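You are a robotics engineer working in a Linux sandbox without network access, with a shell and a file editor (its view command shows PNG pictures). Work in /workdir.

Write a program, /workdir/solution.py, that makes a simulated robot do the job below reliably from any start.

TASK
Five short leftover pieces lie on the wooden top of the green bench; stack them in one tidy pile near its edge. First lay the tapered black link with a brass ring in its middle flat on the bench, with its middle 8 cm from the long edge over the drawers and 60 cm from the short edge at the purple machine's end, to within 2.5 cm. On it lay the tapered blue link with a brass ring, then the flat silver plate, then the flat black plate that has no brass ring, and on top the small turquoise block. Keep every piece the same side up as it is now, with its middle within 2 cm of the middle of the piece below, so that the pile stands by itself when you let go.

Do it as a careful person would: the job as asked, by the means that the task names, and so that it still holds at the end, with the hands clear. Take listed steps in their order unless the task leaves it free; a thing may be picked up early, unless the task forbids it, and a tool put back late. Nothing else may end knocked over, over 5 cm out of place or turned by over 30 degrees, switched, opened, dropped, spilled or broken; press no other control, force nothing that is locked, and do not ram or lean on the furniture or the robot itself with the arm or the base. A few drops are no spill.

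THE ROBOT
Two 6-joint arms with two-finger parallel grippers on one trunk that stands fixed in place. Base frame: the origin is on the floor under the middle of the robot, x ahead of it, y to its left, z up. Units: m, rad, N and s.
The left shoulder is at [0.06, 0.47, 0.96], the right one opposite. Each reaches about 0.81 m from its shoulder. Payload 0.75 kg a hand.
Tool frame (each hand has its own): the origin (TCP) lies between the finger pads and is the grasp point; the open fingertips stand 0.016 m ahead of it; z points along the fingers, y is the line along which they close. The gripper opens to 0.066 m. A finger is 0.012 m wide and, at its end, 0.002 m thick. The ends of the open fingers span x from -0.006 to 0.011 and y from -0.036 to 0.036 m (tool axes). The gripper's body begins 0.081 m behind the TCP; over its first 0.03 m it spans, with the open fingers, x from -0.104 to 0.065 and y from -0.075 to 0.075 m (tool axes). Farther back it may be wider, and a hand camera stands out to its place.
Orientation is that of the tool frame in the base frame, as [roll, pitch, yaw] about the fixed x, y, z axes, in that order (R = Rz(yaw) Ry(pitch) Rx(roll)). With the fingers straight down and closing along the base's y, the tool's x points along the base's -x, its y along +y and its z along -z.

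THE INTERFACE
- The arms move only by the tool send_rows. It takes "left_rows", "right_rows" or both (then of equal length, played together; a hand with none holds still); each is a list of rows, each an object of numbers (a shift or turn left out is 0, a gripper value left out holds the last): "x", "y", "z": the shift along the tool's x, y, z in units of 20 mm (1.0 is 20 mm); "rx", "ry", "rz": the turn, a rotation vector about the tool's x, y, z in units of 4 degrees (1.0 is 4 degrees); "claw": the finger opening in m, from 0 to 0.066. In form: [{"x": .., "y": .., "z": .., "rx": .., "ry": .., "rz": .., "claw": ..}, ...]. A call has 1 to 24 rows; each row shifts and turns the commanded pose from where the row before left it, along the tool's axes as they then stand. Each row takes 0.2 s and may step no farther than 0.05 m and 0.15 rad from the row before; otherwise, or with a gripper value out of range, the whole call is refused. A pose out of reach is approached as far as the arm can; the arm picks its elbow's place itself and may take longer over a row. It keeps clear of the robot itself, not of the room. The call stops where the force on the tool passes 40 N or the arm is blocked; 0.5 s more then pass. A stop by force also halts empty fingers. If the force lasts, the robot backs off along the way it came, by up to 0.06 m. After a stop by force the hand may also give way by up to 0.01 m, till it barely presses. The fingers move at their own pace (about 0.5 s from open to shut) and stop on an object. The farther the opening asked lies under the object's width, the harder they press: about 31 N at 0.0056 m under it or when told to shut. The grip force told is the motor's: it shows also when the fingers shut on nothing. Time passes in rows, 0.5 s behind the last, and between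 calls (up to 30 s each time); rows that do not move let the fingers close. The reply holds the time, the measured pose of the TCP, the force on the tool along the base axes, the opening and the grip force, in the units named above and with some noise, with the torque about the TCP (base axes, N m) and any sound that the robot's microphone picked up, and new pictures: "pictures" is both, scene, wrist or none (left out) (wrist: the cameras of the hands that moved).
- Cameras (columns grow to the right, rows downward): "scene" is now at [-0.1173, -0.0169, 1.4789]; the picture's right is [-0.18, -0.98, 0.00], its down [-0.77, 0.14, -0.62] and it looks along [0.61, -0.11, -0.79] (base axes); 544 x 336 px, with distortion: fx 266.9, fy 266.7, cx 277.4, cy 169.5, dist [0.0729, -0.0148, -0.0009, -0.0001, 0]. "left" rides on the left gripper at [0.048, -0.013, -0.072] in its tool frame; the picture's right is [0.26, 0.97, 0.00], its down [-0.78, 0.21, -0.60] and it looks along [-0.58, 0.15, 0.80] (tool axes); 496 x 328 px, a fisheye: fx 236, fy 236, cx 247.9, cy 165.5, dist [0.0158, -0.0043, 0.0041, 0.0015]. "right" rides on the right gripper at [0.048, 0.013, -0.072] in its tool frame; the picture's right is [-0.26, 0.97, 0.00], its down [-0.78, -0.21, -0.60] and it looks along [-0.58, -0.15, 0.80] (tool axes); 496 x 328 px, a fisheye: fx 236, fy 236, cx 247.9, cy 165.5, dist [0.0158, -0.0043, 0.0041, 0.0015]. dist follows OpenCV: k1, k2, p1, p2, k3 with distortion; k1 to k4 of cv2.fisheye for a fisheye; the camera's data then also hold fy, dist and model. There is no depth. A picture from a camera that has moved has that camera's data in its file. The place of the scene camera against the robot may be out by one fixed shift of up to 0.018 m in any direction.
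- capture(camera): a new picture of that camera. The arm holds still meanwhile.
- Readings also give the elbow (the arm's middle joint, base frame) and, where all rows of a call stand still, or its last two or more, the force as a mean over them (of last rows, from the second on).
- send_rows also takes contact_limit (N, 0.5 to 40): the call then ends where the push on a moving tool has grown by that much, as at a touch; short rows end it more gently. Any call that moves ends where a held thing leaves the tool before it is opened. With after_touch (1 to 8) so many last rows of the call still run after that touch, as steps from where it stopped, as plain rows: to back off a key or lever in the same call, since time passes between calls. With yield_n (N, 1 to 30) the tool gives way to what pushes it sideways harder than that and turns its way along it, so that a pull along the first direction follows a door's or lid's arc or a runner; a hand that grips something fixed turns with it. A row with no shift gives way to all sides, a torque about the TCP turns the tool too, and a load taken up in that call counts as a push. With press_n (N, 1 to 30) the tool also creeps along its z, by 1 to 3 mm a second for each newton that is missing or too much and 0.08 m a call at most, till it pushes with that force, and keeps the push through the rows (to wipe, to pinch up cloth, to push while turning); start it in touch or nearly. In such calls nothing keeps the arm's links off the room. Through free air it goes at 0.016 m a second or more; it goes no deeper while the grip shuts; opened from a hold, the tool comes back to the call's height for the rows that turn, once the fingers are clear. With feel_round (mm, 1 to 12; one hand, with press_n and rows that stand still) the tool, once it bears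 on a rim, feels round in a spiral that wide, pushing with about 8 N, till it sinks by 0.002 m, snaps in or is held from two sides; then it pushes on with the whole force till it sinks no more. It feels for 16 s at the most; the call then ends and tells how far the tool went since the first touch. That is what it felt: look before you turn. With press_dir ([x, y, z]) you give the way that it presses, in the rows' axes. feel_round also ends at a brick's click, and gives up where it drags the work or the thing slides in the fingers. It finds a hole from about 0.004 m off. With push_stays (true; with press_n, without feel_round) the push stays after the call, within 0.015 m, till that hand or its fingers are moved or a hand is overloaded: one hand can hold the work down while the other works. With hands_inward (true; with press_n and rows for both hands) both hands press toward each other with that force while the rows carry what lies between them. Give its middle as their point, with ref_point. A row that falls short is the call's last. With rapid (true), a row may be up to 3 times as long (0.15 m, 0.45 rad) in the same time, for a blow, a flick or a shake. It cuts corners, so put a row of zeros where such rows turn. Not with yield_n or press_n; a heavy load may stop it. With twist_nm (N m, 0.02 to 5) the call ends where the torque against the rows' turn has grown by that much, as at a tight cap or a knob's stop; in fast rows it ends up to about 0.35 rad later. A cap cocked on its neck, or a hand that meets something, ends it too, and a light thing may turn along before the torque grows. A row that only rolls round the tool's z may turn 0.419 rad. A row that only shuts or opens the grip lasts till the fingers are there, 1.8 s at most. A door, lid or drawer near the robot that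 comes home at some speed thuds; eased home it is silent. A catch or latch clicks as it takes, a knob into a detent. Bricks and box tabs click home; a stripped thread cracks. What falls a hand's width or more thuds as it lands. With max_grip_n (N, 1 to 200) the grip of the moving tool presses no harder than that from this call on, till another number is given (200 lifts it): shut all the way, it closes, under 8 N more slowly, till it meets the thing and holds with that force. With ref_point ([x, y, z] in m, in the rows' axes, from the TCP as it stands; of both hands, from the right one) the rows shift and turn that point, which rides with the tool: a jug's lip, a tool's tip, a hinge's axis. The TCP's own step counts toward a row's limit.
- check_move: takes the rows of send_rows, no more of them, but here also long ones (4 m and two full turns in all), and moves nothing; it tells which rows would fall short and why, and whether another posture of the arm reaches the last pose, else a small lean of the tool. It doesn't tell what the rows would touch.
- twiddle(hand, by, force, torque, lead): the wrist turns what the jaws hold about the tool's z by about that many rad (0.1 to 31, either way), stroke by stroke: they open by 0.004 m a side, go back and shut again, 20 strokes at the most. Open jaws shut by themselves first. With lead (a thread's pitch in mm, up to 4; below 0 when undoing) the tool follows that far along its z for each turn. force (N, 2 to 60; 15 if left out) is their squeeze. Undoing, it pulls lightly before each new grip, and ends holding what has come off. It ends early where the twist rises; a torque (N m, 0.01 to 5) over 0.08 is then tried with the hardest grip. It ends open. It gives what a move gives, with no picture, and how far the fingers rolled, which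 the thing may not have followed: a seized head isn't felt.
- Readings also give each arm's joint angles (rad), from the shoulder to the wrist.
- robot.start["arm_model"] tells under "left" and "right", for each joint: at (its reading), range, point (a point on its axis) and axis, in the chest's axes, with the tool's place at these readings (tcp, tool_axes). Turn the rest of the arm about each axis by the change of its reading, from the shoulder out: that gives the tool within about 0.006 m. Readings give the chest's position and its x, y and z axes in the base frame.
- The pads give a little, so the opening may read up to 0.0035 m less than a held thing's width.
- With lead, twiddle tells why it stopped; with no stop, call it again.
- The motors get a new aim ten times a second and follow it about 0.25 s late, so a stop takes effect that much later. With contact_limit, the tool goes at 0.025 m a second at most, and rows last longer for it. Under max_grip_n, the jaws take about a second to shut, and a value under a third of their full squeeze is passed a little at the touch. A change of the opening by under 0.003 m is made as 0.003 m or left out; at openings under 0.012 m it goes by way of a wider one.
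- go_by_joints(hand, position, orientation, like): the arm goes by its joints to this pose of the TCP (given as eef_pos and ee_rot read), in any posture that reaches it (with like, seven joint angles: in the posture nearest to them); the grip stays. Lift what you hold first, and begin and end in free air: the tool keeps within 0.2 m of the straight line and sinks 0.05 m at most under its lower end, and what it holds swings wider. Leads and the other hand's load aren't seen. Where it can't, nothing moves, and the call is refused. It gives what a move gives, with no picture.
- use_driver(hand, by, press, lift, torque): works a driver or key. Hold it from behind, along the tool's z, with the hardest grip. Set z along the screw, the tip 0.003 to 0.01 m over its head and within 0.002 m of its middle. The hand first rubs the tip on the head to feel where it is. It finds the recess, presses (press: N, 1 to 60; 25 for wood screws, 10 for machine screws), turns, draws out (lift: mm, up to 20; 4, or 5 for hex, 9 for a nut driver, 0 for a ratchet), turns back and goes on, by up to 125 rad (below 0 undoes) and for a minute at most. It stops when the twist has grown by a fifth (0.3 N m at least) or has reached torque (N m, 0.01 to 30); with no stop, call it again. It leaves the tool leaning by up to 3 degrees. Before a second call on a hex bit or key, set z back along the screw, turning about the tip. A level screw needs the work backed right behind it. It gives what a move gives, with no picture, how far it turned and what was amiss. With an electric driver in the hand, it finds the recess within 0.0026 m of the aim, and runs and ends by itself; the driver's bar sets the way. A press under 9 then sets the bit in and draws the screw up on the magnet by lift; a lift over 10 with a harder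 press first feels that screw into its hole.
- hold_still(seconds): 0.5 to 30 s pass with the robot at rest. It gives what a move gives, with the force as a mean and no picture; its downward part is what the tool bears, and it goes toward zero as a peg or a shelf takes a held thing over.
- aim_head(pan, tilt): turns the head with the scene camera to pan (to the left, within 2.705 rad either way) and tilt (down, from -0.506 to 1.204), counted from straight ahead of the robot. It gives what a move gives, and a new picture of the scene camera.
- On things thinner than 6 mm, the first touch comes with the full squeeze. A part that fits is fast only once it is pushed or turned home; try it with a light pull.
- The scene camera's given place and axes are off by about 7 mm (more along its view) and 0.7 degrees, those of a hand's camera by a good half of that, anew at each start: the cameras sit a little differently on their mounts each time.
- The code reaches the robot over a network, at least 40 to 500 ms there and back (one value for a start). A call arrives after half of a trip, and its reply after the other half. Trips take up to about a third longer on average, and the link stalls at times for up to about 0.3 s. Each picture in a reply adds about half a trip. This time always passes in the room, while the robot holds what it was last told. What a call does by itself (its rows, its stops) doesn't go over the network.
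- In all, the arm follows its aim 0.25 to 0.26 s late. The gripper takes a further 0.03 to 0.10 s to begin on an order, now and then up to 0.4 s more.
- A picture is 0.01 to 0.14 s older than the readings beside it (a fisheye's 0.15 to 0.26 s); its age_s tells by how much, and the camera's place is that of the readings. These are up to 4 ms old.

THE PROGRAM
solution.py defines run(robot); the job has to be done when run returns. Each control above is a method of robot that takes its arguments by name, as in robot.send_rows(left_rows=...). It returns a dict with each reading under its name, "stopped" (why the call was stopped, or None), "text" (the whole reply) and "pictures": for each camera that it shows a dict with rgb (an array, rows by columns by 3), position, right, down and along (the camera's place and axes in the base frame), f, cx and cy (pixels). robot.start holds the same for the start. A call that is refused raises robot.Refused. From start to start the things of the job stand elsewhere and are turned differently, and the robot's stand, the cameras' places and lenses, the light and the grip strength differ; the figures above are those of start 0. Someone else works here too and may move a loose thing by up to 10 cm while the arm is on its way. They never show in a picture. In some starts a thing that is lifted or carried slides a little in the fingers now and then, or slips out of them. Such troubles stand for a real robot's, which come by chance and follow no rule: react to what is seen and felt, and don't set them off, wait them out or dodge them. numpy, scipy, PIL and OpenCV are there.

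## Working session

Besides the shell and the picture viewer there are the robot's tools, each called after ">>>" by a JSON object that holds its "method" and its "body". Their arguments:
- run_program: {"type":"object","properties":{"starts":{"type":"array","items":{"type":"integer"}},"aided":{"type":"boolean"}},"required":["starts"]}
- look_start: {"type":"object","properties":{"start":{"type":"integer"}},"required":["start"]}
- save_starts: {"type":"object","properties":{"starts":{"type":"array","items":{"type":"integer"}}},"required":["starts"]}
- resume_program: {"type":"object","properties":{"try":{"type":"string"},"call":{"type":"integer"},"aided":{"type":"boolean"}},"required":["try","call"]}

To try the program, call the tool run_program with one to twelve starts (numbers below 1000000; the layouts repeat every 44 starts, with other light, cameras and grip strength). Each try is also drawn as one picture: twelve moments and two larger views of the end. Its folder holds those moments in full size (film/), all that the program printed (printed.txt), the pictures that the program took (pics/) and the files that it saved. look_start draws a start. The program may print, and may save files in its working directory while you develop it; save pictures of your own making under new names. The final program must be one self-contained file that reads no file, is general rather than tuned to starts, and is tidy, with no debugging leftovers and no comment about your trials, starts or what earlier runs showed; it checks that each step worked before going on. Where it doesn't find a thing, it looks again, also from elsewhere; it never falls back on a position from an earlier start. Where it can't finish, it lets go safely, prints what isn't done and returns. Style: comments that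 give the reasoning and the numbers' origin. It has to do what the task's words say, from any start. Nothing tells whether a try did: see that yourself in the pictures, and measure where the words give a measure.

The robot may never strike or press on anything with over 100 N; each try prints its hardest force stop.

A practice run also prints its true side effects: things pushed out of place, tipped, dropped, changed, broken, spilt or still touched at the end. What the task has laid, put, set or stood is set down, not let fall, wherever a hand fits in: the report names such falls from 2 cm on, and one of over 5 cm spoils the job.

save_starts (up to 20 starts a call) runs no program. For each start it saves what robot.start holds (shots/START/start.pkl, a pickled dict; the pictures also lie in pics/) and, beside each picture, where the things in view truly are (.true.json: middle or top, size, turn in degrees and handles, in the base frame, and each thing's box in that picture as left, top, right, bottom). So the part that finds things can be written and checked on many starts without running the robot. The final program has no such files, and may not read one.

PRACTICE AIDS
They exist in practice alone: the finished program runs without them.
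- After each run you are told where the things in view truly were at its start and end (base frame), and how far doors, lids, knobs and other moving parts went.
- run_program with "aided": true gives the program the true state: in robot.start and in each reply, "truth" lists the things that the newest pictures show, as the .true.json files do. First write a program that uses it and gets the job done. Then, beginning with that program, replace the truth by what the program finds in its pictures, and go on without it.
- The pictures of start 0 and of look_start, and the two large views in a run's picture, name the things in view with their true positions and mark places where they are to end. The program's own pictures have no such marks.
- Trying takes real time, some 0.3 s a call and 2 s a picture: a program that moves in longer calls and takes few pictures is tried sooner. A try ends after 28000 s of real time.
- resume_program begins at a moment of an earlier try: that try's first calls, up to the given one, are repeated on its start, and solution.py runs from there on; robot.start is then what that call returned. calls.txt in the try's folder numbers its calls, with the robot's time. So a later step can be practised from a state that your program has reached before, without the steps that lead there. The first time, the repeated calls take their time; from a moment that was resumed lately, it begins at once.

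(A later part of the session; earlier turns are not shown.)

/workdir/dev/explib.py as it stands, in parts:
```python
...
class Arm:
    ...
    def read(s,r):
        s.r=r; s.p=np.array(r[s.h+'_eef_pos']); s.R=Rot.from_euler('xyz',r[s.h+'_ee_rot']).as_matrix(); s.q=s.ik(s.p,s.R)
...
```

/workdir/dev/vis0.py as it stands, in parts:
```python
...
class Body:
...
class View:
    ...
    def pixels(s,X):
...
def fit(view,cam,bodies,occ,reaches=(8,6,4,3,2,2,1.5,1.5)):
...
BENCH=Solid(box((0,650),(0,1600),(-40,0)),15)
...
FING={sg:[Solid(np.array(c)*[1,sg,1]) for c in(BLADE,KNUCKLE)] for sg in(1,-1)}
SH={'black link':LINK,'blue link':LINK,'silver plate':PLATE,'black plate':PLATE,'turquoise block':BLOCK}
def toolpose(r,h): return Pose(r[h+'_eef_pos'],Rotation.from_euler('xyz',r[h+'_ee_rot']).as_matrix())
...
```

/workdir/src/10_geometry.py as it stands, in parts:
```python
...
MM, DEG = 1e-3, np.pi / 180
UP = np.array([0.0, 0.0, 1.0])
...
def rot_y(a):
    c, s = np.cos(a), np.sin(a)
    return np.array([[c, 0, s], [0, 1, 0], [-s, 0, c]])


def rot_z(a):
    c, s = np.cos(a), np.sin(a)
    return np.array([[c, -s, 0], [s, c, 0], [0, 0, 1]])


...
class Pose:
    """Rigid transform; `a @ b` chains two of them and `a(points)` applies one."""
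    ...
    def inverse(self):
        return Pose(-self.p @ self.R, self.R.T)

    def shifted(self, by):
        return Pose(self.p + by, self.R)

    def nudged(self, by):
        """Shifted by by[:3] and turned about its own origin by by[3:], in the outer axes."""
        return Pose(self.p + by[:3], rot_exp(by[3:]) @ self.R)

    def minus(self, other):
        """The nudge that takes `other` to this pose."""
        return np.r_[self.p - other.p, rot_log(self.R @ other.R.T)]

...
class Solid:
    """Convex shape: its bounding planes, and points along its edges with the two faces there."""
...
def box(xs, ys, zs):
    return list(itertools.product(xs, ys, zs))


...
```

```bash
cd /workdir; cat > dev/a10.py <<'EOF'
exec(open('dev/vis0.py').read())
import pickle,glob,sys
np.set_printoptions(precision=1,suppress=True,linewidth=170)
rng=np.random.default_rng(0)
def jac(q,sy):
    S=np.array([.06,sy,.96]);A=rot_z(q[0])@rot_y(q[1]);B=A@rot_y(q[2]);C=B@rot_z(q[3]);R=C@rot_y(q[4])@rot_z(q[5])
    E=S+.3058*A[:,2];W=E+.3*B[:,2];p=W+.2*R[:,2]
    ax=np.array([UP,A[:,1],A[:,1],B[:,2],C[:,1],R[:,2]]);pt=np.array([S,S,E,W,W,W])
    return np.vstack([np.cross(ax,p-pt).T,ax.T])
for f in sorted(glob.glob('runs/006_start*/log.pkl')):
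    LOG=pickle.load(open(f,'rb')); L=LOG[0]['L']; mount={}; last={}
    for e in LOG:
        h=e['h']
        if e['tag']=='move': print('     move: dq',(e['q']-e['q0'])*1e3,'lag',(e['qc']-e['q'])*1e3)
        if not h or h not in e['r'].get('pictures',{}) or e['tag']!='still': continue
        v=View(e['r']['pictures'][h]); T=toolpose(e['r'],h); op=e['r'][h+'_opening']
        nom=T.inverse()@v.told
        if h not in mount:
            best=None
            for k in range(12):
                cam=Body(None,nom.shifted(rng.normal(0,.003,3)*(k>0)),[.005]*3+[1e-5]*3)
                r=fit(v,cam,[Body(FING[sg][0],Pose([0,sg*op/2,0]),[1e-6]*6) for sg in(1,-1)],lambda c:[(FING[sg][1],Pose([0,sg*op/2,0]),.002) for sg in(1,-1)],(15,10,6,4,3,2,2))
                if best is None or r['score']>best[0]: best=(r['score'],cam.pose,r)
            mount[h]=best[1]; print(f,h,'mount',(best[1].p-nom.p)*1e3,best[2]['good'])
        M=mount[h]
        def run(p0,reaches):
            cam=Body(None,p0,[.01]*3+[.07]*3)
            bs=[Body(SH[k],Pose([*L[k][:2],.9],rot_z(L[k][2])),[3e-4,3e-4,1e-6,1e-6,1e-6,1e-4]) for k in SH]+[Body(BENCH,Pose([L['front'],L['end'],.9]),[1e-6]*6)]
            occ=lambda c:[(s,c@M.inverse()@Pose([0,sg*op/2,0]),.002) for sg in(1,-1) for s in FING[sg]]+[(b.solid,b.pose,0) for b in bs[:5]]
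            r=fit(v,cam,bs,occ,reaches); return r['score'],cam.pose,r
        c=[]
        if h in last: c.append(run(T@last[h]@M,(10,8,6,4,3,2,2)))
        for k in range(0 if h in last else 14):
            c.append(run(T.nudged(np.r_[rng.normal(0,.003,3),rng.normal(0,.035,3)]*(k>0))@M,(16,12,10,8,6,4,3,2,2)))
        sc,p,r=max(c,key=lambda x:x[0]); sc,p,r=run(p,(3,2,1.5,1.5))
        true=p@M.inverse(); last[h]=T.inverse()@true
        d=true.minus(T); J=jac(e['q'],.47 if h=='left' else -.47)
        print('  ',h[0],'dp',d[:3]*1e3,'dr',d[3:]/DEG,'dq',np.linalg.solve(J,d)*1e3,'settle',(e['q']-e['q0'])*1e3,sum(g[0] for g in r['good']),sum(g[1] for g in r['good']),'%.2f'%r['rms'],flush=True)
EOF
python3 dev/a10.py
```

```text
runs/006_start10/log.pkl left mount [0.7 1.6 8. ] [(np.int64(36), np.int64(41)), (np.int64(28), np.int64(41))]
   l dp [ 0.4 -7.   0.4] dr [ 0.6 -2.4  0.1] dq [-25.2 -17.3  24.   22.2 -44.3 -30.3] settle [-0.1  0.4  4.4 -0.6 -3.   0. ] 182 186 0.23
     move: dq [  6.8  67.4 -92.9   0.1  28.6   4.8] lag [  5.1  -0.6 -16.5   0.6   5.2   4.8]
   l dp [ 0.6 -7.9  2.4] dr [ 0.4 -2.9  0.3] dq [-25.4 -23.4  27.7  21.2 -50.  -33.9] settle [ 0.6  0.8 -1.2  0.   0.4  0.6] 173 185 0.23
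     move: dq [ -8.2 -31.3  88.5  -0.6 -25.8  -6.4] lag [ -0.6 -37.2  -2.7   1.2  -3.4  -2.7]
   l dp [ 0.2 -7.1  0.2] dr [ 0.6 -2.5 -0. ] dq [-25.6 -18.2  25.7  23.  -45.6 -29.5] settle [-0.1 -1.3  2.4 -0.  -1.  -0.1] 171 180 0.25
     move: dq [ 39.9 -17.1  26.4  -0.3  -9.8  38. ] lag [  3.5 -38.3  -2.9   1.5  -1.6   3.3]
   l dp [ 0.4 -6.4  0. ] dr [ 0.8 -2.3 -0. ] dq [-25.  -16.8  23.9  24.  -42.1 -29.1] settle [ 0.6 -0.6  0.9  0.  -0.3  0.6] 163 166 0.22
     move: dq [-39.1   1.1 -19.3   0.7   4.1 -37.1] lag [ -2.  -19.3 -13.    0.7   3.6  -4.2]
   l dp [ 0.  -7.   0.4] dr [ 0.5 -2.5  0. ] dq [-24.8 -19.2  26.5  21.3 -45.6 -29.1] settle [-1.7 -0.4 -0.4  1.2  0.2 -1.9] 179 183 0.26
     move: dq [  0.4   0.9 -55.7  -1.5  62.7   0.5] lag [ -0.7 -27.2 -13.1   0.9   4.3  -2.8]
   l dp [ 0.1 -6.8  0.3] dr [ 0.6 -2.4  0. ] dq [-24.6 -18.7  26.1  21.7 -44.7 -27.8] settle [-0.7 -0.2 -1.1  1.2  0.6 -1.8] 192 196 0.26
     move: dq [ -0.7  -1.3  42.3   0.1 -54.7  -0.6] lag [  0.7 -18.3   1.8  -0.4  -5.2  -0.3]
   l dp [ 0.2 -6.8  0.6] dr [ 0.5 -2.5 -0. ] dq [-24.5 -18.9  25.7  21.7 -45.  -27.7] settle [-0.3 -0.1  1.1 -0.  -1.  -0.3] 181 185 0.25
     move: dq [  0.4  -1.4  50.3  -0.1 -61.6   0.5] lag [ 0.6 -5.3  0.7 -0.2 -4.5 -0.5]
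   l dp [-0.  -7.1  0.4] dr [ 0.5 -2.5 -0.1] dq [-25.5 -18.6  26.3  22.3 -45.9 -28.2] settle [ 0.   0.3  0.9  0.  -1.2 -0. ] 173 176 0.30
     move: dq [  0.5   0.8 -32.5  -0.   51.6   1.4] lag [  0.1 -18.  -18.1  -0.2   7.   -1.9]
   l dp [ 0.1 -7.1  0.5] dr [ 0.6 -2.5  0. ] dq [-25.4 -18.7  25.6  21.9 -45.3 -29.5] settle [-0.1  0.1 -1.9 -0.   1.8 -0.1] 179 183 0.27
runs/006_start10/log.pkl right mount [0.4 0.6 0.8] [(np.int64(26), np.int64(38)), (np.int64(35), np.int64(40))]
   r dp [ 2.8 -5.3 -1.1] dr [-1.   1.  -0.9] dq [-12.2  12.6 -17.    2.9  29.1   2.9] settle [ 0.3 -3.5  6.2 -0.2 -5.6  0.2] 164 170 0.25
     move: dq [-26.5  23.  -90.9   0.5  37.4 -29. ] lag [  0.2 -13.3  -2.4  -0.8  -6.6  -3.2]
   r dp [ 1.3 -5.1 -0.6] dr [-0.9 -0.2 -1. ] dq [ -3.4  -4.5   9.8 -13.    5.   13.1] settle [-0.   0.7 -1.2 -0.7 -0.1 -0.1] 230 238 0.30
     move: dq [ 24.2 -26.   96.    1.8 -42.5  23.7] lag [  5.3 -50.3   9.2  -1.9  -8.1   2.5]
   r dp [ 2.8 -5.3 -1.4] dr [-1.   0.9 -0.8] dq [-11.3  11.6 -14.7   0.9  26.7   3.4] settle [ 0.3 -1.2  2.4  0.  -1.2  0.3] 165 171 0.28
     move: dq [  25.4   32.2 -108.8   -1.4   43.5   24.9] lag [ 4.5 -8.4 -9.2 -0.6  1.6  2.2]
   r dp [ 2.6 -5.1 -1.5] dr [-0.8  0.4 -1. ] dq [-9.   3.5 -1.  -2.6 12.8  7.7] settle [ 0.6  1.3 -2.9  0.   1.6  0.6] 225 233 0.27
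     move: dq [-19.7 -32.6 112.5  -0.4 -47.3 -16.2] lag [ -1.4 -50.    6.   -0.3  -4.7  -7.2]
   r dp [ 2.9 -5.3 -1. ] dr [-1.   1.1 -0.8] dq [-12.5  12.5 -17.3   3.4  29.5   2.2] settle [-0.1 -0.9  2.3 -0.  -1.3 -0.1] 166 171 0.27
     move: dq [ -0.6  -0.4 -60.6  -1.3  62.5  -0.6] lag [ -0.7 -44.4  -9.6   1.1   3.8  -6.5]
   r dp [ 2.9 -5.3 -1.1] dr [-0.8  0.8 -0.9] dq [-11.5   8.1  -9.7   0.9  21.2   4.8] settle [ 0.1 -0.2 -1.6  0.   1.8  0.1] 192 198 0.30
     move: dq [ -0.9  -1.2  58.5   1.  -61.7  -1. ] lag [  0.  -47.2   7.4   0.1  -6.   -5.7]
   r dp [ 2.7 -5.3 -1.1] dr [-0.9  1.  -0.8] dq [-12.1  11.8 -16.    3.1  28.4   2.5] settle [-0.1  0.3  0.1 -0.  -0.4 -0.1] 168 173 0.27
     move: dq [ -0.4   0.   63.7   1.3 -65.2  -0.5] lag [  0.5 -45.7   7.2  -1.2  -5.7  -5.1]
   r dp [ 2.4 -5.5 -0.9] dr [-1.   1.1 -0.8] dq [-11.8  10.3 -14.1   2.8  28.9   1.3] settle [ 0.5 -1.4  2.7 -1.5 -2.6  0.5] 143 164 0.27
     move: dq [ -0.3  -1.  -45.1  -0.5  57.4  -0. ] lag [  0.4 -45.2 -14.    0.8   4.8  -5.6]
   r dp [ 3.  -5.3 -1.2] dr [-1.   1.1 -0.8] dq [-12.5  14.1 -19.4   3.1  31.5   1.3] settle [-0.6 -1.1  0.6  1.3 -1.  -0.7] 164 170 0.26
runs/006_start13/log.pkl left mount [ 4.2  1.8 -6.9] [(np.int64(36), np.int64(40)), (np.int64(29), np.int64(38))]
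   l dp [ 0.8 -6.7 -1. ] dr [ 1.5 -1.3 -0.1] dq [-22.7  23.8 -34.6  33.5  14.8 -23.6] settle [-0.2 -0.6  2.9 -0.  -2.3 -0.2] 153 156 0.31
     move: dq [ 28.6  32.8 -76.5   0.1  28.8  26.9] lag [  6.1  -5.7 -10.9  -2.5  -0.8   3.1]
   l dp [ 1.4 -7.1  0.4] dr [ 1.4 -1.5  0.1] dq [-22.7  22.6 -38.1  34.6  14.5 -26.9] settle [ 0.1  1.4 -2.3  0.   0.9  0.1] 143 155 0.21
     move: dq [-23.  -19.5  81.1   0.5 -33.2 -23.6] lag [ -0.8 -41.9  -2.8  -3.   -1.   -3.2]
   l dp [ 0.9 -6.2 -1.3] dr [ 1.6 -1.2 -0.3] dq [-22.1  23.8 -34.1  33.9  15.7 -21.3] settle [ 0.1  0.4  0.4 -1.4  0.6  0.3] 146 154 0.26
     move: dq [ 24.2 -53.8  81.2   1.1 -30.3  24.1] lag [  5.  -41.   -2.9  -2.7  -0.4   2.6]
   l dp [ 1.3 -5.3 -2. ] dr [ 1.8 -0.8 -0.5] dq [-19.6  26.5 -34.5  30.6  20.3 -16.2] settle [ 0.2 -4.1  7.7  0.  -3.7  0.1] 130 133 0.16
     move: dq [-24.3  14.2 -68.   -0.6  26.9 -23.8] lag [ -1.    1.3 -24.2  -2.1   5.5  -4. ]
   l dp [ 0.9 -6.3 -1.1] dr [ 1.5 -1.1 -0.2] dq [-21.4  24.2 -34.2  31.8  16.4 -21.3] settle [-0.9  0.5 -1.2  1.4 -0.7 -1. ] 152 155 0.23
     move: dq [ -1.    1.  -62.3  -1.5  65.6  -0.8] lag [  0.9  -3.6 -22.2  -2.    5.5  -2.2]
   l dp [ 1.  -6.2 -0.8] dr [ 1.5 -1.3  0. ] dq [-22.   23.1 -33.7  33.7  14.5 -23.6] settle [-0.1  0.2 -2.  -0.   1.8 -0.1] 167 170 0.22
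     move: dq [ -0.4   3.9  40.8   0.2 -54.6  -0.5] lag [ 1.4 -4.4  0.5 -2.2 -6.5 -1.6]
   l dp [ 0.9 -6.4 -0.9] dr [ 1.5 -1.2 -0.1] dq [-22.4  23.  -33.2  33.8  14.3 -23. ] settle [-0.2 -0.1  1.8 -0.  -1.7 -0.2] 153 156 0.25
     move: dq [ -0.9   8.1  52.3   1.5 -61.7  -1.2] lag [ 2.5 -4.4  0.9 -3.7 -5.5 -0.2]
   l dp [ 0.8 -6.6 -1.2] dr [ 1.5 -1.2 -0.3] dq [-22.5  23.4 -33.2  33.6  14.4 -21.4] settle [ 0.6  0.8  0.5 -1.5  0.1  0.8] 138 142 0.31
     move: dq [ -0.3   0.1 -33.1   1.   51.5  -0.4] lag [  2.1 -13.2 -20.9  -3.2   5.3  -0.6]
   l dp [ 0.8 -6.3 -1.2] dr [ 1.5 -1.2 -0.2] dq [-22.   23.2 -32.7  32.7  14.7 -21.5] settle [-0.3  0.4 -1.7 -0.   1.3 -0.3] 152 155 0.27
runs/006_start13/log.pkl right mount [-2.2  3.6 -3.2] [(np.int64(30), np.int64(37)), (np.int64(35), np.int64(40))]
   r dp [-1.  -0.3  0.8] dr [ 2.1 -0.4 -1.8] dq [-16.4 -18.3  18.8  29.7 -23.1   8. ] settle [-0.8  1.9  1.9  1.4 -1.1 -1.1] 375 406 0.27
     move: dq [-20.2  49.3 -44.5   1.1  -2.2 -22.5] lag [ -4.7  -4.1 -10.8  -0.    3.2  -1. ]
   r dp [-0.9 -0.7  0.5] dr [ 2.  -0.4 -1.8] dq [-16.6 -17.3  19.4  29.6 -22.9   7.9] settle [-0.2  1.1 -2.1 -0.   0.9 -0.2] 360 412 0.27
     move: dq [ 13.5 -31.1  60.7  -0.9  -6.8  15. ] lag [  7.2 -31.2  -0.9   0.8  -2.4   9.5]
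   r dp [-1.  -0.3  0.1] dr [ 2.1 -0.5 -1.7] dq [-16.7 -18.6  21.3  30.2 -26.5   4.8] settle [ 0.3 -1.3  1.5  0.  -0.3  0.3] 295 347 0.29
     move: dq [ 49.3   0.6 -20.4   1.8   1.4  47.7] lag [  8.5  -0.4 -17.8  -1.    2.1  12.5]
   r dp [-1.4 -0.2  0. ] dr [ 2.1 -0.4 -1.8] dq [-15.2 -19.7  23.3  29.7 -28.1   8.5] settle [ 2.4  0.3 -0.7  0.   0.4  2.4] 342 387 0.29
     move: dq [-43.1   0.1  20.6  -1.1  -1.4 -43.6] lag [ -1.8 -31.   -1.9   0.1  -2.5   2.7]
   r dp [-1.  -0.5  0.6] dr [ 2.  -0.3 -1.8] dq [-17.5 -17.7  18.6  30.5 -22.3   5.8] settle [-0.7 -0.6  1.1  0.  -0.5  0.3] 303 341 0.27
     move: dq [ -4.2 -13.3 -37.9   0.3  58.8  -4.2] lag [  3.1 -30.7 -17.4  -0.2   5.1   6.6]
   r dp [-1.2 -0.4 -0.2] dr [ 2.1 -0.6 -1.7] dq [-16.1 -20.2  24.   28.5 -29.4   7.9] settle [-0.3  0.2 -2.  -0.   1.7 -0.3] 342 388 0.26
     move: dq [ -0.5  -1.3  40.5   0.5 -60.7  -1. ] lag [  3.9 -16.   -3.6  -0.7  -1.9   7.8]
   r dp [-0.9 -0.5  0.4] dr [ 2.  -0.3 -1.9] dq [-17.8 -16.8  18.4  30.6 -22.4   6.6] settle [ 0.   0.2  0.5  0.  -0.7 -0. ] 327 373 0.29
     move: dq [ -0.8   0.9  46.   -0.9 -64.4  -0.7] lag [ 4.7  0.8 -2.   0.2 -2.9  8.5]
   r dp [-0.8 -0.4 -0. ] dr [ 2.1 -0.5 -1.8] dq [-17.4 -18.5  22.1  30.9 -28.4   5.1] settle [ 0.1  0.   1.   0.  -1.   0.1] 296 350 0.37
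     move: dq [  0.    1.3 -40.9   1.3  64.7  -0.1] lag [  4.6 -18.4 -10.3  -1.1  -0.5   8.5]
   r dp [-1.  -0.7 -0.2] dr [ 2.1 -0.6 -1.8] dq [-17.1 -19.8  23.7  29.1 -29.3   6. ] settle [-0.1  0.  -1.1 -0.   1.  -0.1] 303 352 0.30
```

```bash
cd /workdir; cat > dev/a11.py <<'EOF'
import pickle,numpy as np,glob
np.set_printoptions(precision=0,suppress=True,linewidth=190)
for f in sorted(glob.glob('runs/006_start*/log.pkl')):
    LOG=pickle.load(open(f,'rb'))
    for h in('left','right'):
        for j in (1,2,4,0):
            E=[e for e in LOG if e['h']==h and e['tag']==f'step{j}']
            print(f[9:-8],h[0],j,'lag',np.array([(e['qc']-e['q'])[j] for e in E])*1e3,'dq',np.array([(e['q']-e['q0'])[j] for e in E])*1e3)
EOF
python3 dev/a11.py
```

```text
start10 l 1 lag [-30. -38. -38. -43. -42. -36. -29. -23. -17. -11.  -5.  -1.  -4.  -2.   1. -12.] dq [ -0.  -3. -13.  -6. -14.   0.  -1.  -1.  -0.  -0.  -0.   2.   9.  10.   9.   1.]
start10 l 2 lag [ -6. -13.  -8. -11.  -8.  -2.  -1.   3.  -1.   4.  -3.   1.  -0.   4.   2. -10.] dq [-13.  -5. -17.  -8. -15.  -0.   5.   2.  10.   0.  13.   2.   8.   8.  15.  -0.]
start10 l 4 lag [-6. -0. -6. -5. -9. -3. -0.  2.  5.  7. -4.  0.  2. -1.  1. -4.] dq [ -3. -10.   0.  -5.  -2.  -3.  -0.  -0.  -0.   0.  14.  -2.   0.   8.   4.  -0.]
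start10 l 0 lag [-4. -4. -1. -1. -3.  0.  3.  4.  4.  5.  3.  4.  3.  4.  6.  1.] dq [-1. -5. -8. -5. -3. -0.  0.  1.  2.  2.  4.  2.  3.  5.  2.  1.]
start10 r 1 lag [-46. -49. -52. -52. -45. -41. -34. -27. -22. -16. -11.  -5.  -9.  -5.  -2. -15.] dq [-10.  -9. -10. -12. -18.   2.  -1.  -1.   0.   0.   1.  -0.  10.   9.   8.   1.]
start10 r 2 lag [-10. -15.  -5. -14.  -7.  -0.   0.  -3.   1.   2.  -5.  -2.  -3.  -3.  -5. -12.] dq [ -7.  -6. -22.  -3. -20.  -0.   5.   9.   2.   5.  13.   3.   7.  13.  13.  -4.]
start10 r 4 lag [-3. -1. -5. -0. -5. -3. -1.  2.  4.  7. -1.  0.  3.  2.  4. -4.] dq [ -0.  -7.  -2. -10.   0.   1.   0.  -0.  -0.   0.  11.   1.  -1.   6.   4.   3.]
start10 r 0 lag [-2. -2. -3. -3. -1.  2.  4.  6.  2.  3.  3.  1.  3.  3.  3. -3.] dq [-2. -4. -4. -5. -7.  0.  0.  1.  6.  1.  3.  4.  1.  5.  5.  1.]
start13 l 1 lag [-25. -37. -41. -41. -42. -33. -26. -19. -13.  -7.  -2.   4.   2.   3.   2. -11.] dq [ -1.  -0.  -8. -11. -11.  -4.  -1.  -1.  -0.   0.   1.   0.   8.  11.  13.   0.]
start13 l 2 lag [-21. -16. -19. -19. -25. -18. -12.  -6.  -4.  -2.  -4.  -5.  -5.  -3.  -4. -16.] dq [ -6. -17.  -9. -12.  -6.  -1.  -0.   0.   4.   4.   8.   7.   6.  10.  12.   0.]
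start13 l 4 lag [-4.  4. -1.  3.  0.  2.  5.  8.  9.  9.  8. 11.  8. 13.  6.  1.] dq [  1. -13.   0. -10.  -2.   1.  -0.  -1.   1.   3.   4.  -1.   6.   0.  12.  -0.]
start13 l 0 lag [-3. -4. -4. -5. -5. -2.  1.  2.  0.  1.  1.  1.  2. -1. -0. -5.] dq [-2. -4. -5. -4. -5. -1. -0.  1.  5.  1.  2.  3.  2.  8.  4. -0.]
start13 r 1 lag [-30. -34. -35. -29. -28. -21. -15.  -9.  -3.  -3.   3.   1.  -1.   0.   1. -16.] dq [ -0.  -8. -11. -18. -14.  -0.  -0.  -0.   0.   6.   1.   8.   7.  11.  11.   6.]
start13 r 2 lag [-10. -11. -14. -11. -14.  -7.  -1.   5.   6.   5.   2.   7.   7.   6.   6.  -5.] dq [ -6. -10. -10. -15.  -8.  -1.  -0.   0.   5.   6.   9.   2.   5.  14.  12.  -1.]
start13 r 4 lag [ -8. -13. -12. -13. -12. -10.  -8.  -6.  -3.  -4.  -1.   1.   3.  -1.  -0.  -5.] dq [-6. -1. -6. -4. -6.  0.  0.  0.  0.  3. -0.  0.  1.  9.  4. -1.]
start13 r 0 lag [-4. -5. -5. -7. -6. -3. -1.  2.  4.  2.  4.  2.  1. -1. -2. -7.] dq [-2. -4. -5. -3. -6. -0.  0.  0.  1.  4.  1.  5.  3.  7.  6.  0.]
```

View /workdir/runs/006_start10/pics/219_right.png

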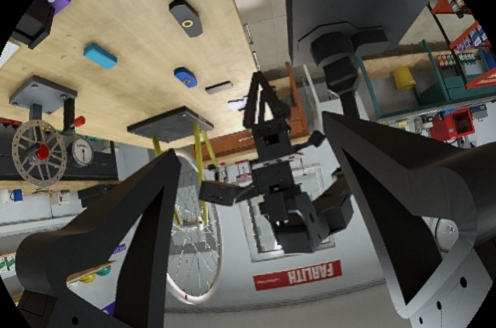

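```bash
cd /workdir
python3 - <<'EOF'
import cv2,numpy as np
ims=[cv2.resize(cv2.imread(f'runs/004_start10/pics/{n}'),None,fx=2.5,fy=2.5,interpolation=cv2.INTER_CUBIC)[:560] for n in sorted(__import__('os').listdir('runs/004_start10/pics')) if 'scene.png' in n and not n.startswith('000')][:2]
cv2.imwrite('pics/a.png',np.vstack(ims))
EOF
```

```text
(no output)
```

View /workdir/pics/a.png

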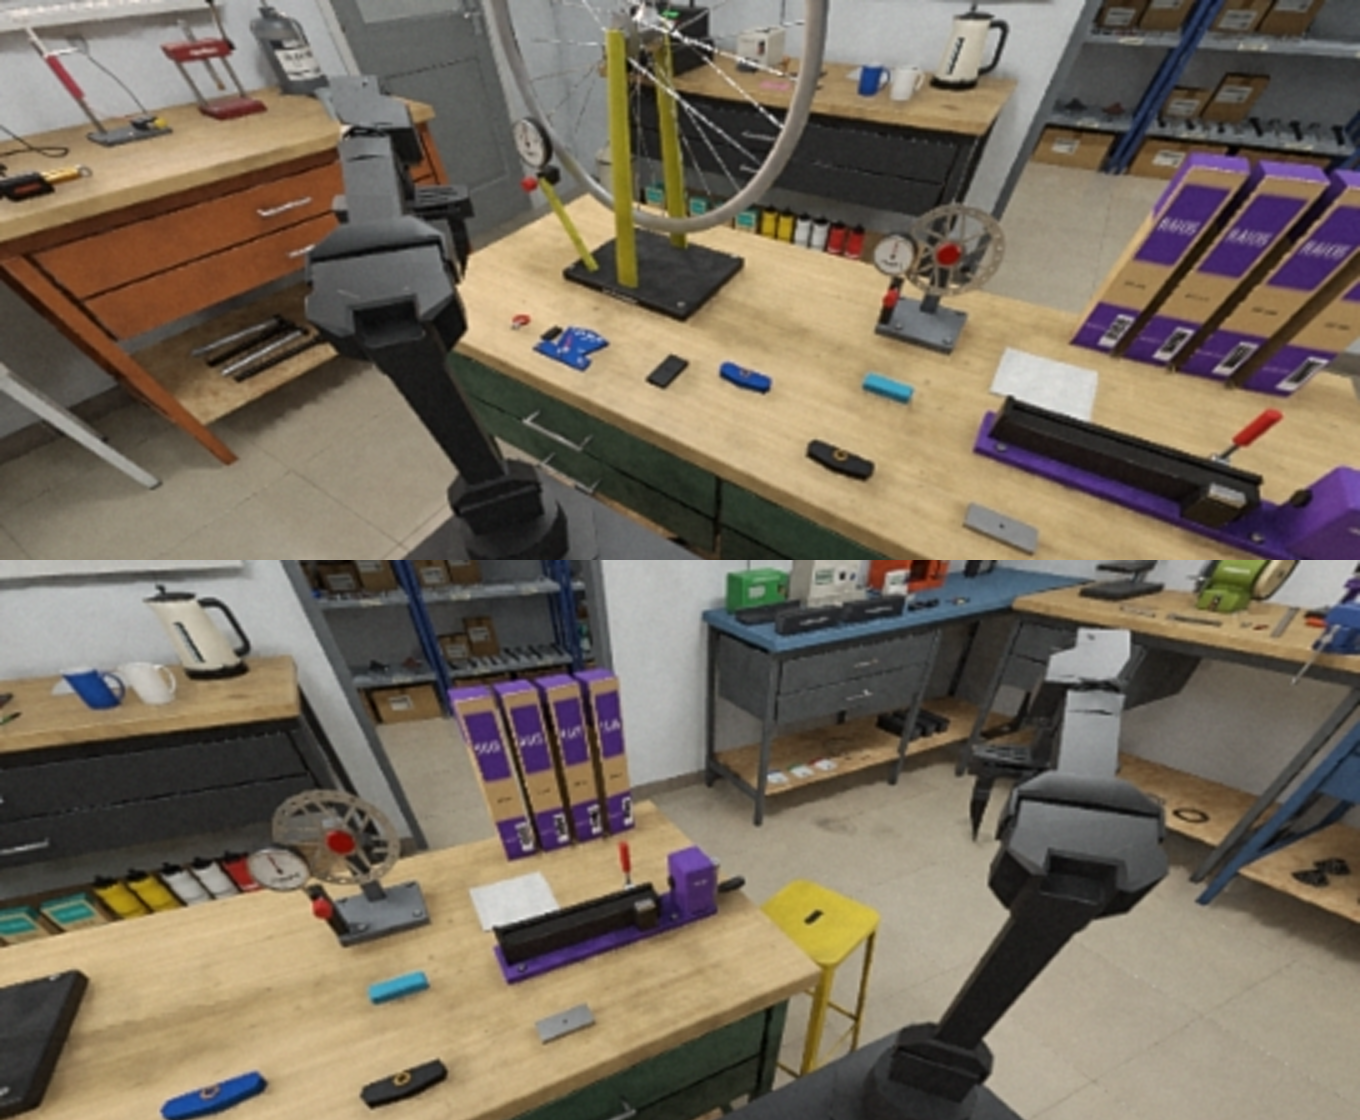

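```bash
cd /workdir; cat > dev/a12.py <<'EOF'
exec(open('dev/vis0.py').read())
import pickle,glob,sys
G=pickle.load(open('dev/gt.pkl','rb'))
def mk(d): return Pose(d['p'],d['R'])
BOX=eval(open('dev/boxes.txt').read())
def overlay(v,cam,L,z=2):
    im=cv2.resize(v.rgb.astype(np.uint8),None,fx=z,fy=z,interpolation=cv2.INTER_CUBIC)
    for n,b in BOX.items():
        S=Solid(box(*b),3); uv,ok=v.pixels(cam.inverse()(S.points+[L['front'],L['end'],.9]))
        for u in uv[ok]: cv2.circle(im,tuple(((u+.5)*z-.5).round().astype(int)),1,(0,255,0),-1)
    return im
def scene(s,i):
    LOG=pickle.load(open(f'runs/004_start{s}/log.pkl','rb')); L=LOG[0]['L']
    e=[e for e in LOG if e['tag']=='head'][i]; v=View(e['r']['pictures']['scene'])
    cam=Body(None,v.told,[.015]*3+[.015]*3)
    bs=[Body(SH[k],Pose([*L[k][:2],.9],rot_z(L[k][2])),[3e-4,3e-4,1e-6,1e-6,1e-6,1e-4]) for k in SH]+[Body(BENCH,Pose([L['front'],L['end'],.9]),[1e-6]*6)]
    r=fit(v,cam,bs,lambda c:[],(12,10,8,6,4,3,2,2)); print(r['good'],cam.pose.minus(v.told).round(3))
    return v,cam.pose,L
if sys.argv[1]=='s':
    ims=[overlay(*scene(10,0),z=3)[:600,300:1632],overlay(*scene(10,1),z=3)[:600,:1332]]
    cv2.imwrite('pics/a.png',np.vstack(ims)[...,::-1])
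else:
    ims=[]
    for i in map(int,sys.argv[1:]):
        o=G[i]; v=View(o['e']['r']['pictures'][o['h']]); ims.append(overlay(v,mk(o['cam']),o['L'],1.5))
    cv2.imwrite('pics/b.png',np.vstack([np.hstack(ims[i:i+2]) for i in range(0,len(ims),2)])[...,::-1])
EOF
cat > dev/boxes.txt <<'EOF'
{'mbase':((215,305),(70,510),(0,12)),'rail':((240,280),(180,500),(0,66)),'head':((220,300),(70,150),(0,110)),'lever':((280,300),(210,230),(0,150)),
'gauge':((400,490),(570,690),(0,14)),'rotor':((400,470),(550,720),(80,240)),
'stand':((290,520),(1100,1350),(0,20)),'wheel':((370,440),(880,1570),(150,500))}
EOF
python3 dev/a12.py s; python3 - <<'EOF'
import pickle,numpy as np
G=pickle.load(open('/workdir/dev/gt.pkl','rb'))
for i,o in enumerate(G):
    if o['h']=='right' and 'silver' in o['e']['tag'] or 'black pl' in o['e']['tag'] or 'turq' in o['e']['tag']:
        print(i,o['f'][9:-8],o['h'][0],o['e']['tag'][:12],((o['cam']['p']-[o['L']['front'],o['L']['end'],.9])*1e3).round(),end=' | ')
EOF
```

```text
[(np.int64(93), np.int64(94)), (np.int64(85), np.int64(94)), (np.int64(85), np.int64(93)), (np.int64(86), np.int64(96)), (np.int64(25), np.int64(64)), (np.int64(249), np.int64(367))] [-0.023  0.02  -0.011 -0.012 -0.011 -0.004]
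[(np.int64(90), np.int64(94)), (np.int64(84), np.int64(94)), (np.int64(84), np.int64(84)), (np.int64(89), np.int64(96)), (np.int64(22), np.int64(64)), (np.int64(226), np.int64(256))] [0.014 0.015 0.015 0.007 0.039 0.002]
2 start0 l black plate [ 97. 989. 207.] | 3 start0 l black plate [102. 988. 151.] | 6 start0 r silver plate [ 58. 356. 194.] | 7 start0 r silver plate [ 63. 358. 144.] | 14 start1 l black plate [308. 905. 185.] | 15 start1 l black plate [315. 903. 124.] | 20 start1 r silver plate [163. 287. 205.] | 21 start1 r silver plate [168. 292. 156.] | 28 start10 l black plate [ 71. 950. 193.] | 29 start10 l black plate [ 75. 950. 139.] | 32 start10 r silver plate [ 76. 356. 192.] | 33 start10 r silver plate [ 79. 362. 141.] | 40 start11 l black plate [245. 776. 198.] | 41 start11 l black plate [250. 772. 146.] | 46 start11 r silver plate [ 99. 430. 192.] | 47 start11 r silver plate [104. 433. 139.] | 48 start11 r turquoise bl [303. 545. 204.] | 49 start11 r turquoise bl [308. 549. 157.] | 54 start13 l black plate [277. 896. 198.] | 55 start13 l black plate [282. 892. 151.] | 60 start13 r silver plate [ 92. 282. 202.] | 61 start13 r silver plate [ 95. 285. 150.] | 62 start13 r turquoise bl [290. 533. 211.] | 63 start13 r turquoise bl [295. 538. 166.] | 68 start17 l black plate [ 30. 915. 194.] | 69 start17 l black plate [ 65. 915. 150.] | 74 start17 r silver plate [154. 477. 206.] | 75 start17 r silver plate [157. 480. 154.] | 76 start17 r turquoise bl [299. 610. 212.] | 77 start17 r turquoise bl [305. 615. 165.] | 84 start5 l black plate [232. 806. 199.] | 85 start5 l black plate [237. 803. 152.] | 86 start5 l turquoise bl [177. 657. 213.] | 87 start5 l turquoise bl [214. 654. 158.] | 90 start5 r silver plate [200. 362. 213.] | 91 start5 r silver plate [198. 366.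 159.] | 94 start7 l black plate [253. 928. 196.] | 95 start7 l black plate [259. 924. 149.] | 100 start7 r silver plate [140. 431. 198.] | 101 start7 r silver plate [144. 434. 146.] | 102 start7 r turquoise bl [189. 571. 191.] | 103 start7 r turquoise bl [195. 573. 136.] | 110 start9 l black plate [242. 736. 200.] | 111 start9 l black plate [246. 732. 142.] | 116 start9 r silver plate [168. 318. 195.] | 117 start9 r silver plate [172. 320. 143.] | 
```

View /workdir/pics/a.png

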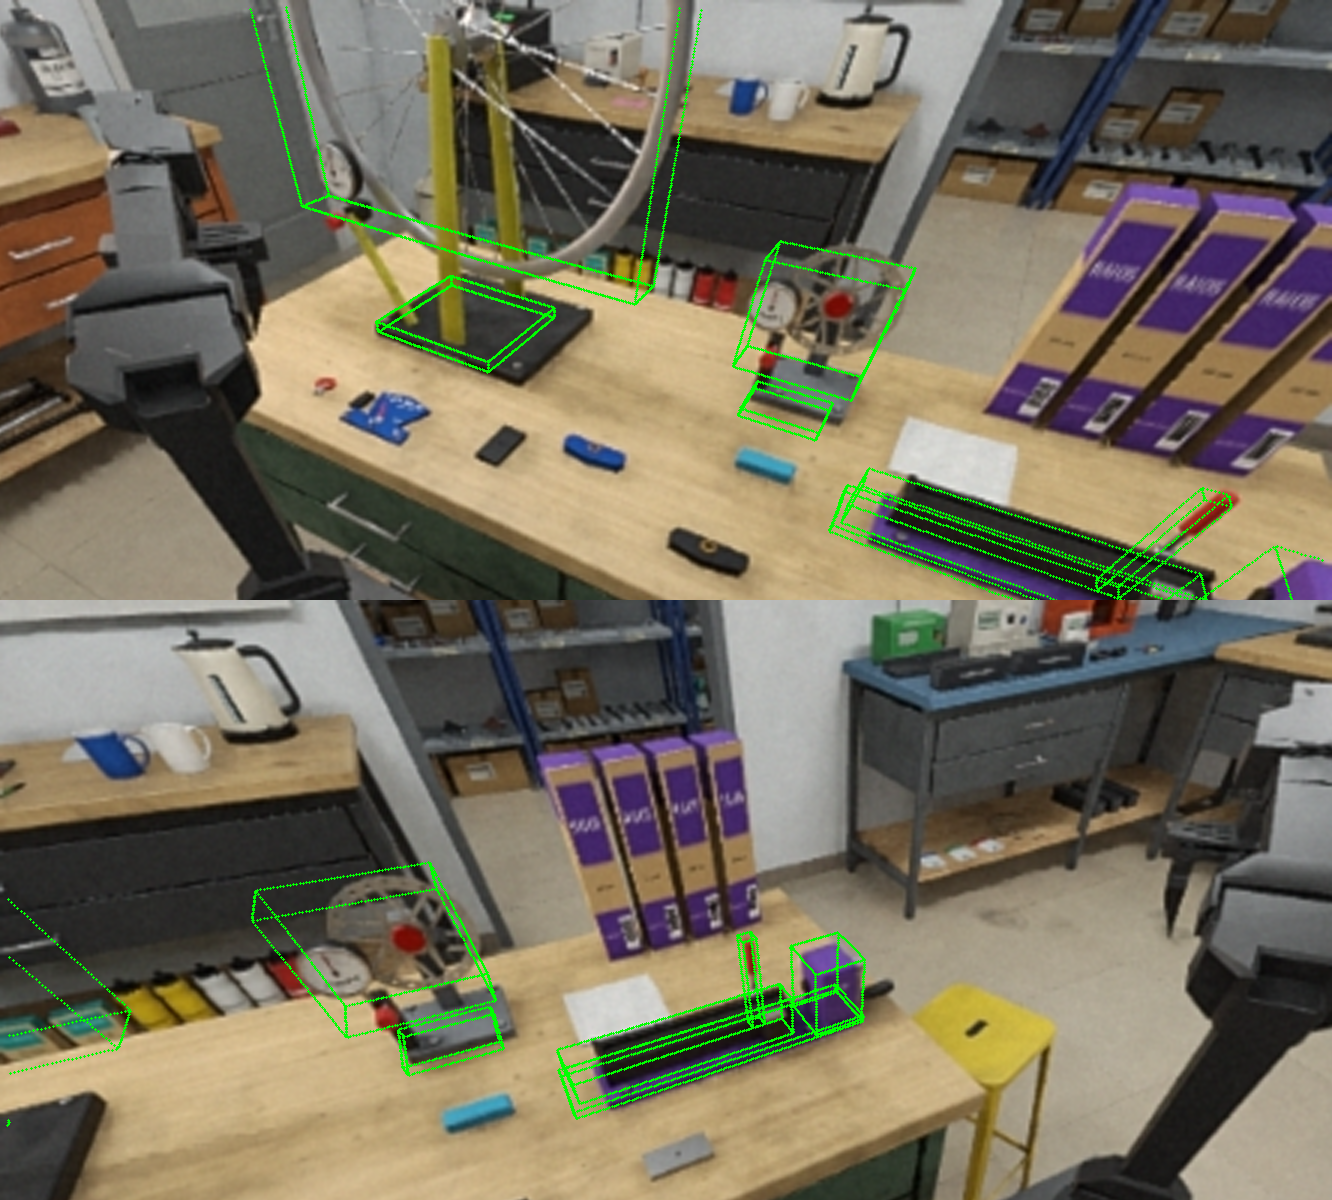

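```bash
cd /workdir; cat > dev/boxes.txt <<'EOF'
{'mbase':((215,305),(70,470),(0,12)),'rail':((240,280),(180,460),(0,66)),'head':((225,295),(80,145),(0,110)),'lever':((280,300),(210,230),(0,150)),
'gauge':((435,535),(570,690),(0,14)),'rotor':((400,490),(550,720),(80,260)),
'stand':((290,570),(1040,1340),(0,20)),'wheel':((410,450),(850,1530),(130,500))}
EOF
python3 dev/a12.py 20 74 90 100 76 14
```

```text
(no output)
```

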